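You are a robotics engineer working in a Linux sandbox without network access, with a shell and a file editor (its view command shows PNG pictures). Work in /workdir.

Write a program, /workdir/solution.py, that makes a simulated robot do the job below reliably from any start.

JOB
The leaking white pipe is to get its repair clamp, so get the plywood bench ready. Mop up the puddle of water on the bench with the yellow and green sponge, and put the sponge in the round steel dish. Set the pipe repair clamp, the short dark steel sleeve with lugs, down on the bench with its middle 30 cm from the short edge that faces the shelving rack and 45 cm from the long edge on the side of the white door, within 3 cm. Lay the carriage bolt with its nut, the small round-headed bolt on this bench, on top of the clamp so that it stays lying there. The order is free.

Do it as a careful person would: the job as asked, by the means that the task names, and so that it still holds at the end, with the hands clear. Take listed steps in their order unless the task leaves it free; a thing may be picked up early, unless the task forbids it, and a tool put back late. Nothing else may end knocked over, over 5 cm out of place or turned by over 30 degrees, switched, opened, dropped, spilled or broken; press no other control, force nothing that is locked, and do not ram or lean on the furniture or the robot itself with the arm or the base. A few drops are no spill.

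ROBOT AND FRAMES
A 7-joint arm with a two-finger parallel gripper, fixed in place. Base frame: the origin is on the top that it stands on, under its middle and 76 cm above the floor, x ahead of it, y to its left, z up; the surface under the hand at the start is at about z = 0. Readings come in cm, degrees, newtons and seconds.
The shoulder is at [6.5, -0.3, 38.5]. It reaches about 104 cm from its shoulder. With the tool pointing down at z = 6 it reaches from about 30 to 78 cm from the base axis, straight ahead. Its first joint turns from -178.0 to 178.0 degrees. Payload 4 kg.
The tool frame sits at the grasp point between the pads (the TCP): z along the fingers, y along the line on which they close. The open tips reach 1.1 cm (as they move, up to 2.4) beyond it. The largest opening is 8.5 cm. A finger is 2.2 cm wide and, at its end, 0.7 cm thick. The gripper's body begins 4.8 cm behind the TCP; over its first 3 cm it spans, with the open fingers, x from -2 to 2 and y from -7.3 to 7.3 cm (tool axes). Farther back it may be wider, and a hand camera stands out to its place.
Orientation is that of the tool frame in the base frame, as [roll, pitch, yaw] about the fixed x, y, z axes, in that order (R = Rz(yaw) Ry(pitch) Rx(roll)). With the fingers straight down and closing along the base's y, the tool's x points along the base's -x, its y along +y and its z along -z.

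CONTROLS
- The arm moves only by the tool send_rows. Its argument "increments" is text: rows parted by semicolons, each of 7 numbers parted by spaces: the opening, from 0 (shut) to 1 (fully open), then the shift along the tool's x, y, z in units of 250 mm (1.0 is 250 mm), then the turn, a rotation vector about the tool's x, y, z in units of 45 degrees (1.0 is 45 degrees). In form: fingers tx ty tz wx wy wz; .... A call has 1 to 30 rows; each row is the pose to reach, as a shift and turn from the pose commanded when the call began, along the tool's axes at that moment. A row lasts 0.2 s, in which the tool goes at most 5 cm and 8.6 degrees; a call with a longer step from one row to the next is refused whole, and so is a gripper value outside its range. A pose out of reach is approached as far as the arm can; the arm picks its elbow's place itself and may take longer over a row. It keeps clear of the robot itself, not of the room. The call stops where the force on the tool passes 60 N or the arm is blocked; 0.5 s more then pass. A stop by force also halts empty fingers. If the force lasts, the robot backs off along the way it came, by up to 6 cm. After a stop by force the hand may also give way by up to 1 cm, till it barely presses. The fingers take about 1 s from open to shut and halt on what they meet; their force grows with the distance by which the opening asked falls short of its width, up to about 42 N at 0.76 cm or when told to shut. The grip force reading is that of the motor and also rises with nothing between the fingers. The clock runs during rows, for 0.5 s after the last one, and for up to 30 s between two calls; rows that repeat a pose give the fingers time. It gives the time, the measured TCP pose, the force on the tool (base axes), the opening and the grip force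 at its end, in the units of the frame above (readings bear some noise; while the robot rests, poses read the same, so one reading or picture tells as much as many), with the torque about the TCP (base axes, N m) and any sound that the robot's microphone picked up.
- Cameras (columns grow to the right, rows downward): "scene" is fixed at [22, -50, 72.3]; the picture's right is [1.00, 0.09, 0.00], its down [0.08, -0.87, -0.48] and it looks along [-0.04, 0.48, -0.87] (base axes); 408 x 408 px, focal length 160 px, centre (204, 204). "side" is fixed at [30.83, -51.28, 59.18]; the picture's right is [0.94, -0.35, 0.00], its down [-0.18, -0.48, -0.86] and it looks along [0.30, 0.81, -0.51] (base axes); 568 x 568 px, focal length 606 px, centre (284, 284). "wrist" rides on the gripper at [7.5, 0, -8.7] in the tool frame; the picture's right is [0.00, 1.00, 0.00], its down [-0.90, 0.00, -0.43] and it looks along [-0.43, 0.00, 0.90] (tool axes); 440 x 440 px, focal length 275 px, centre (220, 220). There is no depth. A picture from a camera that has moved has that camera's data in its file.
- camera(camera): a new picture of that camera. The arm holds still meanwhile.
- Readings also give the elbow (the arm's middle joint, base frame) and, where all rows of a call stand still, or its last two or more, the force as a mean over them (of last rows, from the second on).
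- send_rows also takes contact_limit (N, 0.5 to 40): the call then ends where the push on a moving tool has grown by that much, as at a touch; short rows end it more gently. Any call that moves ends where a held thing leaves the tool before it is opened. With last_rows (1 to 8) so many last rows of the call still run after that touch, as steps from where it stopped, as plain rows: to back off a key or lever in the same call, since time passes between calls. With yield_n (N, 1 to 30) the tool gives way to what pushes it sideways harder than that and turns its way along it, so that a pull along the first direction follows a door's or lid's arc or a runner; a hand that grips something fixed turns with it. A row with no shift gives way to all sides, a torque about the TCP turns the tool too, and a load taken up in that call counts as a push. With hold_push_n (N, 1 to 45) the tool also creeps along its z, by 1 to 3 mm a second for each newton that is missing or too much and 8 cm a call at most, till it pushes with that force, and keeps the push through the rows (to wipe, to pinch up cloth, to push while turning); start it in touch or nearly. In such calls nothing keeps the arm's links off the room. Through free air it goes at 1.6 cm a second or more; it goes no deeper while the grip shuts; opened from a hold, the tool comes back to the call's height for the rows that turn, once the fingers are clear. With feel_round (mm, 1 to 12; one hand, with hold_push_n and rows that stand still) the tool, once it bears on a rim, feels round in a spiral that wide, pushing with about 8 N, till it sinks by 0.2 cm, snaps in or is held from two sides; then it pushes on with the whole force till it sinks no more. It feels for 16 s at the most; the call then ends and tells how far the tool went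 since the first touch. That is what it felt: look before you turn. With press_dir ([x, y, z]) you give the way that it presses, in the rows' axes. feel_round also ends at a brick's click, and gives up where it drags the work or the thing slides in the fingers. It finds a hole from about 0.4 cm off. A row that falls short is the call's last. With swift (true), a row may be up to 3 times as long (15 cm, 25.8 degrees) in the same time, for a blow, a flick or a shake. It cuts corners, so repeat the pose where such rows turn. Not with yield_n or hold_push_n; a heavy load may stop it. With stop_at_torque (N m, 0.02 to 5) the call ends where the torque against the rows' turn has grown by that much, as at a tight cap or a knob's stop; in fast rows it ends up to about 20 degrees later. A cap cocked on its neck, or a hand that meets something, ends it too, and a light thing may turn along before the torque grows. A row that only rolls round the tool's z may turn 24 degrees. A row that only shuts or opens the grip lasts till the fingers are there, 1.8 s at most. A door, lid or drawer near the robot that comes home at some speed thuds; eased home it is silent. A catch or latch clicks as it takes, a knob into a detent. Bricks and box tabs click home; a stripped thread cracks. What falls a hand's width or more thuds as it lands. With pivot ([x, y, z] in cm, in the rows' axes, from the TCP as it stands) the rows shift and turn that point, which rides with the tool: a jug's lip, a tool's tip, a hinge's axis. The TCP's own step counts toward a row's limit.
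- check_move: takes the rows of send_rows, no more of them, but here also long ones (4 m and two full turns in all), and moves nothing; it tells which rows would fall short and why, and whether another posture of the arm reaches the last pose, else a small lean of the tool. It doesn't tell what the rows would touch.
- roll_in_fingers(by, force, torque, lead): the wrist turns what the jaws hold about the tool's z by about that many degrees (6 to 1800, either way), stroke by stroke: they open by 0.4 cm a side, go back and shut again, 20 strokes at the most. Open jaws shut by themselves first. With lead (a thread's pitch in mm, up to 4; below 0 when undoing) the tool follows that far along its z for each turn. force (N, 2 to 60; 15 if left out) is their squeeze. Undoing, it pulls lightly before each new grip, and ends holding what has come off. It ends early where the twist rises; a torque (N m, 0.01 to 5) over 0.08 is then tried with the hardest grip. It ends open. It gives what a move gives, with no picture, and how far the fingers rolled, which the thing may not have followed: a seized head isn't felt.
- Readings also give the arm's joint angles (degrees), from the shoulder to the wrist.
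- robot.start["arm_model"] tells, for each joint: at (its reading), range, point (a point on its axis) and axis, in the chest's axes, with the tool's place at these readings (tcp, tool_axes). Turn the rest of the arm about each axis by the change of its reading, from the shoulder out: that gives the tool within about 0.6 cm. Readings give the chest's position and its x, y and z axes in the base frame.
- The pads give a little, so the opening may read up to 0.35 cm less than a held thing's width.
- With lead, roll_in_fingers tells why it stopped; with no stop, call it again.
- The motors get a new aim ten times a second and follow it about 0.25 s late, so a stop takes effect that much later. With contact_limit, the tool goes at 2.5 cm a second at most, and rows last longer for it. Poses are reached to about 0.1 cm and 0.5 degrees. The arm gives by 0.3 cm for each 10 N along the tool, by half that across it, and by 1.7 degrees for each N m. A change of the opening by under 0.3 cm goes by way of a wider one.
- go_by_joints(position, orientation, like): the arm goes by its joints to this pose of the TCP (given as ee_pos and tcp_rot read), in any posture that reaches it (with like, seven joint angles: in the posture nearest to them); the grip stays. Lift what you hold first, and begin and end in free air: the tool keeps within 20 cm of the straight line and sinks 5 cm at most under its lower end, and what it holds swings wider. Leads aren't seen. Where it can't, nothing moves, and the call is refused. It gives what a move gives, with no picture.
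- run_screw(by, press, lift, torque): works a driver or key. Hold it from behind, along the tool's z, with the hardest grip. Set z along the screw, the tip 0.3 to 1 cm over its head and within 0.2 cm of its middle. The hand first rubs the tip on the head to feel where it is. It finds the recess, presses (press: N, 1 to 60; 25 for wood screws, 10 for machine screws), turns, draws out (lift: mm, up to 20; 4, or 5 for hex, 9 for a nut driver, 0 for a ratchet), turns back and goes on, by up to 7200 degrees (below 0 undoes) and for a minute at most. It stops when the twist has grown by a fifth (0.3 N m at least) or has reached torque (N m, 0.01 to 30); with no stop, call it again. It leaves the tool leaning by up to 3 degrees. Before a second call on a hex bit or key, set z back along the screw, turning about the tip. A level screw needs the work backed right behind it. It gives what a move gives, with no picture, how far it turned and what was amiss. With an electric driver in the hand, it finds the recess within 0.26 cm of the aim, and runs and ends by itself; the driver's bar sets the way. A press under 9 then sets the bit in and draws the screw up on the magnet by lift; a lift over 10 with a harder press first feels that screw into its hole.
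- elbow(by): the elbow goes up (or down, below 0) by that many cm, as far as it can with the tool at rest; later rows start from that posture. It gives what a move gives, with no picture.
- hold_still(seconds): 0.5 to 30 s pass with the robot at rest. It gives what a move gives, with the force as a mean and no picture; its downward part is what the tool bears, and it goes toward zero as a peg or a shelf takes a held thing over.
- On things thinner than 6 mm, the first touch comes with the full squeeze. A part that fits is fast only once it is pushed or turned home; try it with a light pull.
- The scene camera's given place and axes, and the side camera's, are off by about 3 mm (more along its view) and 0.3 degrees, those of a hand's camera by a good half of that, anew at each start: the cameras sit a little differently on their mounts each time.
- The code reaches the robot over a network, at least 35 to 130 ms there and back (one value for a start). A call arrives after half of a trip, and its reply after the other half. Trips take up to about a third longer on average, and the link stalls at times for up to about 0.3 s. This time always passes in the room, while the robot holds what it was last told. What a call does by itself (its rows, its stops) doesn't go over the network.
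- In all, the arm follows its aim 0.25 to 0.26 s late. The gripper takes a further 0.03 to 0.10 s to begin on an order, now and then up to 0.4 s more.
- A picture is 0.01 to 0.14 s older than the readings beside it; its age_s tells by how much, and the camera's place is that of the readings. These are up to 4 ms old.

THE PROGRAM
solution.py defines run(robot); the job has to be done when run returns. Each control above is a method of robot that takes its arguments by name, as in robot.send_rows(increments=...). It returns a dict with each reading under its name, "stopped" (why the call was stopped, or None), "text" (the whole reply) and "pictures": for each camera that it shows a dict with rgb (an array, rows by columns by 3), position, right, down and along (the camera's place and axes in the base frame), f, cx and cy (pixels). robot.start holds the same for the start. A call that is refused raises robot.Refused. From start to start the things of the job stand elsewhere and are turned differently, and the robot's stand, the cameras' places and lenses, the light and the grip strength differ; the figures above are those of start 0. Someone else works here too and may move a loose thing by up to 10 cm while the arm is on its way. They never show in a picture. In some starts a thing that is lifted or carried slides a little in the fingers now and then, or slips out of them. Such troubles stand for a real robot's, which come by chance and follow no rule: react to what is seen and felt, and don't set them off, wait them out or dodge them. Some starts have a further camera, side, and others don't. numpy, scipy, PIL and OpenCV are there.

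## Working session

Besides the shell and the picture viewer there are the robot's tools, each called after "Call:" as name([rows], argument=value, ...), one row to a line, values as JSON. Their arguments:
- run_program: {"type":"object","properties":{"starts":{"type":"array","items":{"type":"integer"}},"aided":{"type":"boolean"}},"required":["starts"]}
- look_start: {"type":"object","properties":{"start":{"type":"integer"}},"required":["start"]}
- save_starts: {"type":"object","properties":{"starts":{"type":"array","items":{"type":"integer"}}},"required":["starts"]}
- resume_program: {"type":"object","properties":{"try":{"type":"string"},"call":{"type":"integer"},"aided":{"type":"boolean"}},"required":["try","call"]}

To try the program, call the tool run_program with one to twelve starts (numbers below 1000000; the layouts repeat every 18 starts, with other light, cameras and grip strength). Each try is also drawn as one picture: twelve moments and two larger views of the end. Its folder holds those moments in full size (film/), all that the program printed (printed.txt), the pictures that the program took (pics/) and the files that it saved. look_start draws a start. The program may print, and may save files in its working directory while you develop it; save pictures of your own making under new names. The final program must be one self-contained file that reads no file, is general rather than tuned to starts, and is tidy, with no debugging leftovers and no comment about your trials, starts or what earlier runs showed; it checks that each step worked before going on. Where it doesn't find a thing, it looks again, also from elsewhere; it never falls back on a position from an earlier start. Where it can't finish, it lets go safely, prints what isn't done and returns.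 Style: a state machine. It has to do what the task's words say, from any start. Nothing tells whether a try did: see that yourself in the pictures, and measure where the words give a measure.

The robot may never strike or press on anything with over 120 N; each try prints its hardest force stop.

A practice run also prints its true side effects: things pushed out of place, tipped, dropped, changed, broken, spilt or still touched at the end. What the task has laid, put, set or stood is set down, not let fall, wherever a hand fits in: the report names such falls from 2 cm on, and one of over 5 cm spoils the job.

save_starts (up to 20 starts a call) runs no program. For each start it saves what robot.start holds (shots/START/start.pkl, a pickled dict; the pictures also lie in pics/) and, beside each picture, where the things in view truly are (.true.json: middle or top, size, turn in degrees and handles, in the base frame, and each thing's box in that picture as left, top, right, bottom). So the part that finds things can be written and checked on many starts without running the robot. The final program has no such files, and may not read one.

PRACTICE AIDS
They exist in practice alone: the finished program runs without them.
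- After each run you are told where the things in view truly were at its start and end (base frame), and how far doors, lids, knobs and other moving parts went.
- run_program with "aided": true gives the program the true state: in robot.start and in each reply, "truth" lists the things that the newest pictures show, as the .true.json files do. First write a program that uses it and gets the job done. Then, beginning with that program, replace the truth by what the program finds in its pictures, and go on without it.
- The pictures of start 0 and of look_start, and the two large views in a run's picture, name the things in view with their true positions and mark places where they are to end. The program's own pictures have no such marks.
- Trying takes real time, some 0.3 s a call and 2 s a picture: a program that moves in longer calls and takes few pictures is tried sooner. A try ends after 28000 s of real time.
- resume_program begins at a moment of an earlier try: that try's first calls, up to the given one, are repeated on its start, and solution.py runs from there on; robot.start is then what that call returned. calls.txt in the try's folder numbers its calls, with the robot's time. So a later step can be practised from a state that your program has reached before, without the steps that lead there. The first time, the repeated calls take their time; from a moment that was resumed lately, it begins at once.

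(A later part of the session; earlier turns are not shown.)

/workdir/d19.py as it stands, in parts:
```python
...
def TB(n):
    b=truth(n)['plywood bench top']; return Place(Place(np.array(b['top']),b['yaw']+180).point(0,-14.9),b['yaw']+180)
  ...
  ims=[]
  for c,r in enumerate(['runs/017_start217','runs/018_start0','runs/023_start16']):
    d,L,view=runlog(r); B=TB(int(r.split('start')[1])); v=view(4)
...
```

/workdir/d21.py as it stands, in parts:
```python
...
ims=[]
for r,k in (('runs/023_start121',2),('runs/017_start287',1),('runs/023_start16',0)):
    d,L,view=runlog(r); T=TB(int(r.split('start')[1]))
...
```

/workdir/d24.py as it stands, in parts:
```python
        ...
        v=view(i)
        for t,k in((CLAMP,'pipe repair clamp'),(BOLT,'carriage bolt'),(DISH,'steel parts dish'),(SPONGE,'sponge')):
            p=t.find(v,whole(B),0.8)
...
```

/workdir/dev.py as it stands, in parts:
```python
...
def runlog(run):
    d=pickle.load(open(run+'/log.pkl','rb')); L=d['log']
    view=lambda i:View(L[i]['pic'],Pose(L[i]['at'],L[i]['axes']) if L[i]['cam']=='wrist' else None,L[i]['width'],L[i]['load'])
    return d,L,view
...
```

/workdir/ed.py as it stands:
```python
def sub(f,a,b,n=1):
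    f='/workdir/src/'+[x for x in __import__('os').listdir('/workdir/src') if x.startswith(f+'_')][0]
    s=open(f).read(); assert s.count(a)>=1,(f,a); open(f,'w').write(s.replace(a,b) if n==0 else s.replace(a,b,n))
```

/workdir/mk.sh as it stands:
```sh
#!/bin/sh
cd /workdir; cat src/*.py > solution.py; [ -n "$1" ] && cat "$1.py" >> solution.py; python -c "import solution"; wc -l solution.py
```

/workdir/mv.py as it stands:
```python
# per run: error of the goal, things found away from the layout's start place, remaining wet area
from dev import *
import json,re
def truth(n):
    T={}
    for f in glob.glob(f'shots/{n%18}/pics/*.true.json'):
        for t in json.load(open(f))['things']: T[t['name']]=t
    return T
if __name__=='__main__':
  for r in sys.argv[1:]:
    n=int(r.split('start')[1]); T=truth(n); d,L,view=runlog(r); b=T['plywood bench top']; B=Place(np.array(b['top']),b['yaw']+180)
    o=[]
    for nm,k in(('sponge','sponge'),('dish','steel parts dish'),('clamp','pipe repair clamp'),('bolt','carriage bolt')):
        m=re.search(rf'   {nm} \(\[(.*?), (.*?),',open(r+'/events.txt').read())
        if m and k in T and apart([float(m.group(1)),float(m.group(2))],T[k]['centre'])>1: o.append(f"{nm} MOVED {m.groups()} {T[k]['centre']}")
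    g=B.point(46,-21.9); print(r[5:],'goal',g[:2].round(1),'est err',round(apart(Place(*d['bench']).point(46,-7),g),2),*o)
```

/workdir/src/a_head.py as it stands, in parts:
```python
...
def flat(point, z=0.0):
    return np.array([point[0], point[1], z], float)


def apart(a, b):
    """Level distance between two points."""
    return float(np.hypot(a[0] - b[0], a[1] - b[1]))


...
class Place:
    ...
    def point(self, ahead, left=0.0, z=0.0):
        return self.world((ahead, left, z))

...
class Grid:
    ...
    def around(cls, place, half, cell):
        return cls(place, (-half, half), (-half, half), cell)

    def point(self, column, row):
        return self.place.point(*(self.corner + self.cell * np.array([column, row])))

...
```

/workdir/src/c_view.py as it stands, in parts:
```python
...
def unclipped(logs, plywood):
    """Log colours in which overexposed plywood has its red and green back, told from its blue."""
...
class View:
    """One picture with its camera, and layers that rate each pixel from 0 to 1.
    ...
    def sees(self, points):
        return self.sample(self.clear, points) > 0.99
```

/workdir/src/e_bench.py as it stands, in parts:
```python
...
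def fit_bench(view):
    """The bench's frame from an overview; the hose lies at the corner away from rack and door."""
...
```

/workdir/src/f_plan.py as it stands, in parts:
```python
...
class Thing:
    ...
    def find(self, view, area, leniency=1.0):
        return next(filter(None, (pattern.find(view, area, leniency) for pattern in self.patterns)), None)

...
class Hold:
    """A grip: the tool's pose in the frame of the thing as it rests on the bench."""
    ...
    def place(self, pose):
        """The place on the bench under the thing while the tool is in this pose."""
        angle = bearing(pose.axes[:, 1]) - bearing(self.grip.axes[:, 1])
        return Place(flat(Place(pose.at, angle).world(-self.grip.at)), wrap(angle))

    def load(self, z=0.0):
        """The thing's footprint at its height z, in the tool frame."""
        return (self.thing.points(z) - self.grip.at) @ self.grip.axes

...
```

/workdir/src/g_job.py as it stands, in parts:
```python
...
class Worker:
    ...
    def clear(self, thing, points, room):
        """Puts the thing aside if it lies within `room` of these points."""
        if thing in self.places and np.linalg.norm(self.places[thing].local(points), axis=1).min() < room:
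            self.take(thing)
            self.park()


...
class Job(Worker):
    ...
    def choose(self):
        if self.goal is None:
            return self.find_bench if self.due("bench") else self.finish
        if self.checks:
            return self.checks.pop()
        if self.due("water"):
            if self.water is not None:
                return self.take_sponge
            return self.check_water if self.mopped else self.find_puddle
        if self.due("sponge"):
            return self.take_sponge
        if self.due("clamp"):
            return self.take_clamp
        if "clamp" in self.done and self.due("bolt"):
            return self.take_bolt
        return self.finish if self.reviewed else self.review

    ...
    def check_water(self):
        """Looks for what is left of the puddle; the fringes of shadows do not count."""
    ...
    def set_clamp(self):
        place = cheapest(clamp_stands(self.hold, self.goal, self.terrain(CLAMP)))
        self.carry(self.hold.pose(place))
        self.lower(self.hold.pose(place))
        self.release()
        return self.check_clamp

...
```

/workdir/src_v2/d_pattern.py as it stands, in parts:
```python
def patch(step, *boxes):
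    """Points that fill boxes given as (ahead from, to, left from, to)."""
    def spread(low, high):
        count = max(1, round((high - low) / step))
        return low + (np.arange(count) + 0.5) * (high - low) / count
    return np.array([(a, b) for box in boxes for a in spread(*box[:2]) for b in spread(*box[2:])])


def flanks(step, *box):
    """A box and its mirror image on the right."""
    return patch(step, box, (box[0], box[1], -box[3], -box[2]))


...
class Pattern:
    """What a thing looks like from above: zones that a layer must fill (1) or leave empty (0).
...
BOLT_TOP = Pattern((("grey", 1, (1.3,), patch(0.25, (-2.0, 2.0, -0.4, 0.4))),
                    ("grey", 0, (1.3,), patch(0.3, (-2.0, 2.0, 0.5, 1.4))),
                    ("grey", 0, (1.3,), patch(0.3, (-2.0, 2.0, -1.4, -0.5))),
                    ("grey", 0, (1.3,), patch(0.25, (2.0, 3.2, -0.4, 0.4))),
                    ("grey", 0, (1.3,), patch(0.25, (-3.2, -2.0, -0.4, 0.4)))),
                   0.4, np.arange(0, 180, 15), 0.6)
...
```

View /workdir/v/t.png

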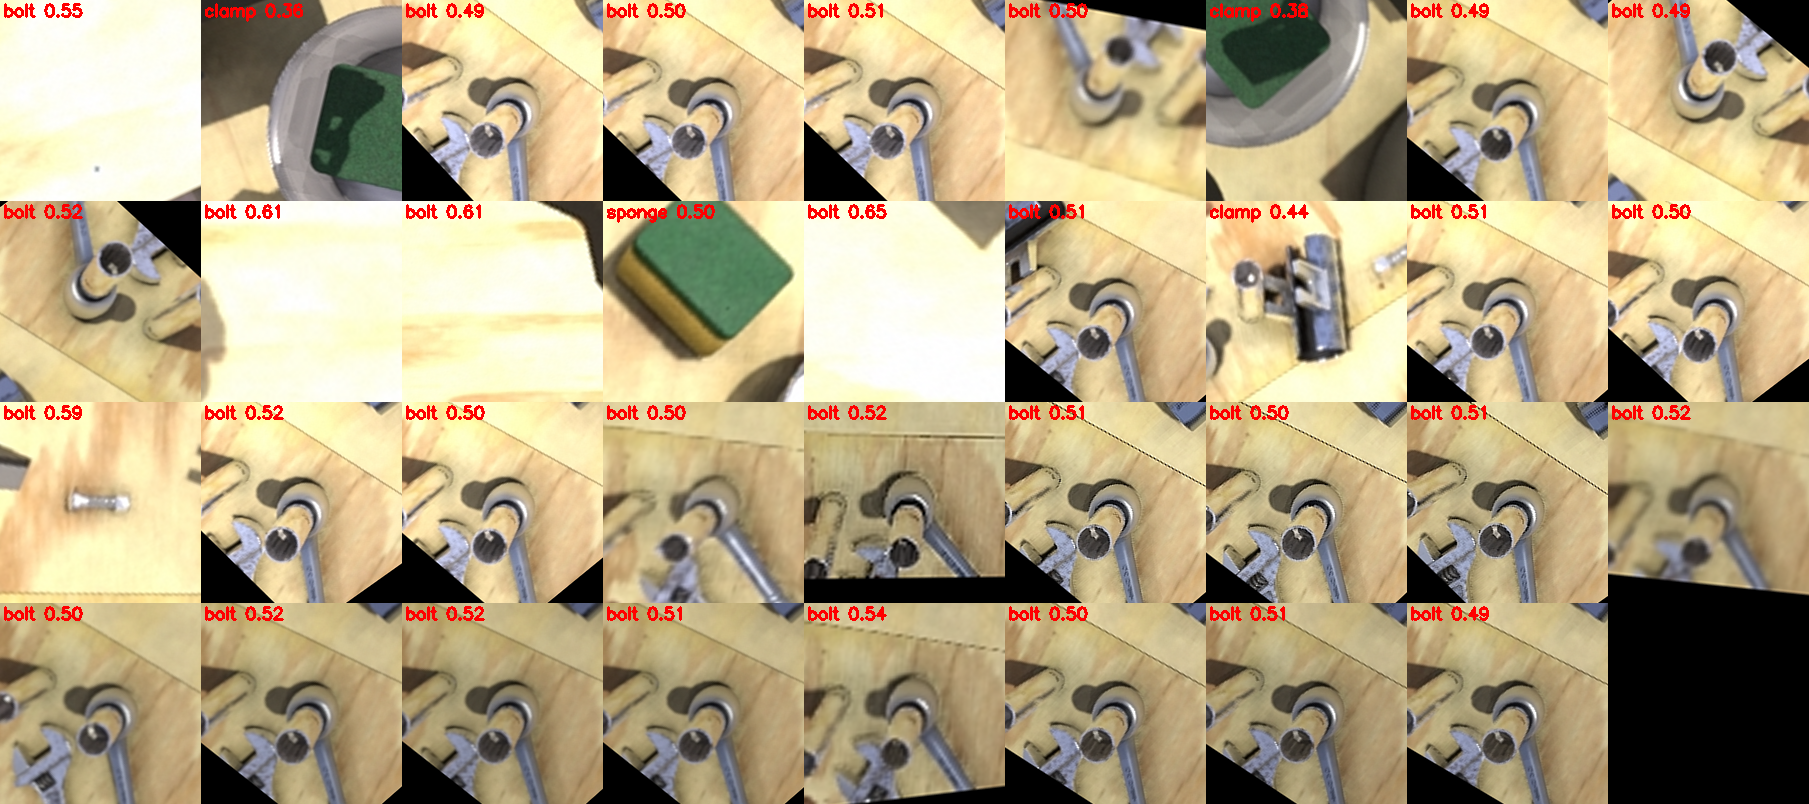

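```bash
cd /workdir && python - <<'E'
from ed import sub
sub('c','''        self.layers = {"shade": red, "grey": grey, "dark": dark, "vivid": vivid,
''','''        glare = cv2.erode(rgb[..., 2], np.ones((9, 9))) > 230
        self.layers = {"shade": red, "grey": grey, "steel": grey * ~glare, "dark": dark, "vivid": vivid,
''')
sub('d','BOLT_TOP = Pattern((("grey", 1,','BOLT_TOP = Pattern((("steel", 1,')
sub('e','np.maximum(view.layers["grey"], view.layers["vivid"])','np.maximum(view.layers["steel"], view.layers["vivid"])')
E
cat > d25.py <<'E'
from d19 import *
Z=BOLT_TOP.zones
var={'now':Z,
 'far':Z+(("grey",0,(1.3,),flanks(0.4,-2.4,2.4,1.4,2.6)),),
 'ends':Z[:3]+(("grey",0,(1.3,),patch(0.3,(2.0,3.2,-1.2,1.2))),("grey",0,(1.3,),patch(0.3,(-3.2,-2.0,-1.2,1.2)))),
 'ends2':Z[:3]+(("grey",0,(1.3,),patch(0.3,(2.3,3.3,-1.4,1.4))),("grey",0,(1.3,),patch(0.3,(-3.3,-2.3,-1.4,1.4)))),
 'ends3':Z+(("grey",0,(1.3,),flanks(0.3,2.3,3.3,.4,1.8)),("grey",0,(1.3,),flanks(0.3,-3.3,-2.3,.4,1.8))),
 'halves':(("steel",1,(1.3,),patch(0.25,(-2.0,2.0,-0.4,0.4))),("steel",1,(1.3,),patch(0.25,(-2.0,-1.3,-0.5,0.5),(1.3,2.0,-0.5,0.5))))+Z[1:]}
R={k:([],[],[]) for k in var}
for r in ['runs/023_start16','runs/023_start13','runs/018_start0','runs/017_start287','runs/017_start218','runs/016_start205','runs/018_start5']:
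    d,L,view=runlog(r); n=int(r.split('start')[1]); B=TB(n); b0=flat(truth(n)['carriage bolt']['centre'])
    for i,e in enumerate(L):
        if e['state'] not in('survey','take_bolt','check_clamp','let_go') or e['load'] is not None: continue
        v=view(i); rt=B.point(44,-19)
        for k,z in var.items():
            P=Pattern(z,.4,BOLT_TOP.angles,0.)
            if v.sees(rt[None,None]).all(): p=P.find(v,around(rt,2.5)); R[k][2].append(p.score if p else 0)
            if e['state']=='take_bolt': R[k][1].append(P.find(v,around(e['places']['bolt'][0],2)).score)
            if i==4: R[k][0].append(P.find(v,around(b0,2)).score)
for k,(a,b,c) in R.items(): print(k,'survey',np.sort(a).round(2)[:4],'close',np.sort(b).round(2)[:4],'false',np.sort(c).round(2)[-4:])
E
time python d25.py
```

```text
now survey [0.73 0.78 0.81 0.84] close [0.76 0.8  0.81 0.82] false [0.53 0.53 0.53 0.54]
far survey [0.73 0.78 0.81 0.84] close [0.71 0.74 0.75 0.76] false [0.44 0.44 0.46 0.47]
ends survey [0.76 0.8  0.84 0.86] close [0.83 0.91 0.91 0.94] false [0.52 0.52 0.52 0.55]
ends2 survey [0.78 0.81 0.86 0.87] close [0.93 0.96 0.97 0.99] false [0.56 0.56 0.57 0.58]
ends3 survey [0.73 0.78 0.81 0.84] close [0.72 0.78 0.79 0.8 ] false [0.52 0.53 0.53 0.53]
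halves survey [0.51 0.52 0.73 0.74] close [0.74 0.79 0.79 0.81] false [0.31 0.32 0.32 0.34]
real	1m36.676s
user	1m36.630s
sys	0m0.204s
```

```bash
cd /workdir && python - <<'E'
from ed import sub
sub('d','''                    ("grey", 0, (1.3,), patch(0.25, (-3.2, -2.0, -0.4, 0.4)))),
                   0.4, np.arange(0, 180, 15), 0.6)''','''                    ("grey", 0, (1.3,), patch(0.25, (-3.2, -2.0, -0.4, 0.4))),
                    ("grey", 0, (1.3,), flanks(0.4, -2.4, 2.4, 1.4, 2.6))),
                   0.4, np.arange(0, 180, 15), 0.58)''')
E
./mk.sh dbg; python d22.py 1 runs/018_start0 runs/023_start16 runs/017_start287; grep -n "" src/c_view.py | sed -n 1,75p
```

```text
1348 solution.py
018_start0 goal 0.5 0.97/0.0 0.90/0.3 0.79/0.1 0.79/0.2 0.80/-31 | 0.0 0.0 | 0.58/0.6 0.75/0.3 0.81/0.0 m0.39
023_start16 goal 0.1 0.96/0.2 0.85/0.1 0.69/0.6 0.81/0.3 0.76/-32 | 64.5 42.7 0.0 | 0.75/0.5 0.76/0.3 0.63/0.1 m0.25
017_start287 goal 0.5 0.97/0.2 0.83/0.2 0.79/0.1 0.87/0.3 0.85/-32 | 70.7 0.0 | 0.95/0.2 0.88/0.3 0.67/0.0 m0.39
1:
2:
3:# -------------------------------------------------------------------- vision
4:
5:CLIPPED = 250                           # brighter channels may have been cut off
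6:TONE = np.float32([0.5, -1.5, 1.0])     # mixes of the log colours that the wood's grain leaves alone
7:WETNESS = np.float32([-5.9, -3.2, 5.1])
8:
9:
10:def ramp(values, low, high):
11:    return np.clip((values - low) / (high - low), 0.0, 1.0).astype(np.float32)
12:
13:
14:def unclipped(logs, plywood):
15:    """Log colours in which overexposed plywood has its red and green back, told from its blue."""
16:    _, green, blue = np.moveaxis(logs, -1, 0)
17:    clipped = logs > np.log(CLIPPED + 4)
18:    sound = plywood & ~clipped.any(axis=-1)
19:    if not sound.any():
20:        return logs
21:    green_line = 0.83 * blue + np.median((green - 0.83 * blue)[plywood & ~clipped[..., 1]])
22:    red_line = 3 * green_line - 2 * blue + 2 * np.median((logs @ TONE)[sound])
23:    white = clipped[..., 2] | (blue > np.median(blue[plywood]) + 0.3)
24:    restored = np.maximum(logs, np.dstack([red_line, green_line, blue]))
25:    return np.where(clipped & ~white[..., None], restored, logs)
26:
27:
28:class View:
29:    """One picture with its camera, and layers that rate each pixel from 0 to 1.
30:
31:    All colours are taken relative to the plywood in the same picture, and mostly as a
32:    tone that neither shadows nor the wood's grain change.
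33:    """
34:
35:    def __init__(self, picture, hand=None, width=FULL_OPENING, load=None):
36:        self.rgb = np.asarray(picture["rgb"], np.float32)
37:        self.eye = np.array(picture["position"], float)
38:        self.axes = np.array([picture["right"], picture["down"], picture["along"]], float)
39:        self.focal = picture["f"]
40:        self.centre = np.array([picture["cx"], picture["cy"]]) - 0.5
41:        self.clear = self.clear_of_hand(hand, width, load)
42:
43:        rgb = cv2.GaussianBlur(self.rgb, (0, 0), 0.7)
44:        yellowness = rgb @ np.float32([0.5, 0.5, -1.0])
45:        washed_out = ((rgb > CLIPPED) == [True, True, False]).all(axis=-1)
46:        plywood = self.clear & (washed_out | (yellowness >= 0.6 * np.percentile(yellowness[self.clear], 95)))
47:        logs = unclipped(np.log(rgb + 4), plywood)
48:        logs -= np.median(logs[plywood], axis=0)
49:        tone = logs @ TONE
50:        tone -= np.median(tone[plywood])
51:        red = logs[..., 0]
52:        grey, vivid = ramp(tone, 0.05, 0.16), ramp(-tone, 0.1, 0.25)
53:        dark = grey * ramp(-red, 0.2, 0.45)
54:        water = cv2.GaussianBlur(logs @ WETNESS, (0, 0), 1.0)
55:        lit = cv2.erode(np.float32((water < 1.7) & (red > -0.5) & (np.abs(tone) < 0.13)), np.ones((5, 5)))
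56:        wood = (1 - grey) * (1 - vivid) * ramp(red, -0.75, -0.45)
57:        glare = cv2.erode(rgb[..., 2], np.ones((9, 9))) > 230
58:        self.layers = {"shade": red, "grey": grey, "steel": grey * ~glare, "dark": dark, "vivid": vivid,
59:                       "pale": grey * ramp(red, -1.1, -0.8),
60:                       "green": vivid * ramp(logs[..., 1] - red, 0.2, 0.45),
61:                       "wood": wood, "top": np.maximum(wood, (rgb[..., :2] > CLIPPED).all(axis=-1)),
62:                       "lit": lit, "wet": lit * ramp(water, 0.35, 0.85)}
63:
64:    def clear_of_hand(self, hand, width, load):
65:        """The pixels that the gripper and its load (corners in the tool frame) leave free."""
66:        clear = np.ones(self.rgb.shape[:2], np.uint8)
67:        if hand is not None:
68:            tips = [[1.1, side * width / 2, tip_reach(width)] for side in (-1, 1)]
69:            (left, row), (right, _) = self.pixels(hand.world(tips)).astype(int)
70:            clear[row - 12:] = 0
71:            clear[:int(0.88 * len(clear)), left + 12:max(right - 12, 0)] = 1
72:        if load is not None:
73:            hull = cv2.convexHull(self.pixels(hand.world(load)).astype(np.int32))
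74:            cv2.polylines(cv2.fillConvexPoly(clear, hull, 0), [hull], True, 0, 24)
75:        return clear > 0
```

```bash
cd /workdir && cat > d17.py <<'E'
from d19 import *
R=[];bad=[];E=[]
for d in glob.glob('shots/*'):
    n=int(os.path.basename(d)); s=pickle.load(open(d+'/start.pkl','rb')); B=TB(n)
    for gain in(1,1.1):
        p=dict(s['pictures']['scene']); p['rgb']=np.clip(p['rgb']*gain,0,255); f=fit_bench(View(p)); e=apart(f.point(46,-7),B.point(46,-7)) if f else 99; E.append(e)
        if e>2.5: bad.append((n,gain,round(e,1)))
    g=cv2.cvtColor(s['pictures']['wrist']['rgb'],cv2.COLOR_RGB2GRAY).astype('f4'); v=View(s['pictures']['wrist']); w=cv2.erode(np.uint8(v.layers['wood']>.9),np.ones((9,9)))>0
    hp=np.abs(g-cv2.GaussianBlur(g,(0,0),1)); R.append((n,np.median(hp[w]),np.percentile(hp[260:],99.5)))
R=np.array(R); print('bad',bad,np.percentile(E,[50,95,100]).round(1)); print('noisy',R[np.argsort(-R[:,1])[:5],:2].round(1).tolist(),np.median(R[:,1]),'blurry',R[np.argsort(R[:,2])[:5]][:,[0,2]].round(1).tolist(),np.median(R[:,2]))
E
python d17.py
```

```text
bad [] [0.7 1.2 1.6]
noisy [[114.0, 1.1], [186.0, 1.1], [113.0, 1.1], [103.0, 1.1], [127.0, 1.0]] 0.8061256408691406 blurry [[142.0, 15.4], [124.0, 15.6], [153.0, 15.7], [157.0, 16.6], [197.0, 17.0]] 35.285057067871094
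```

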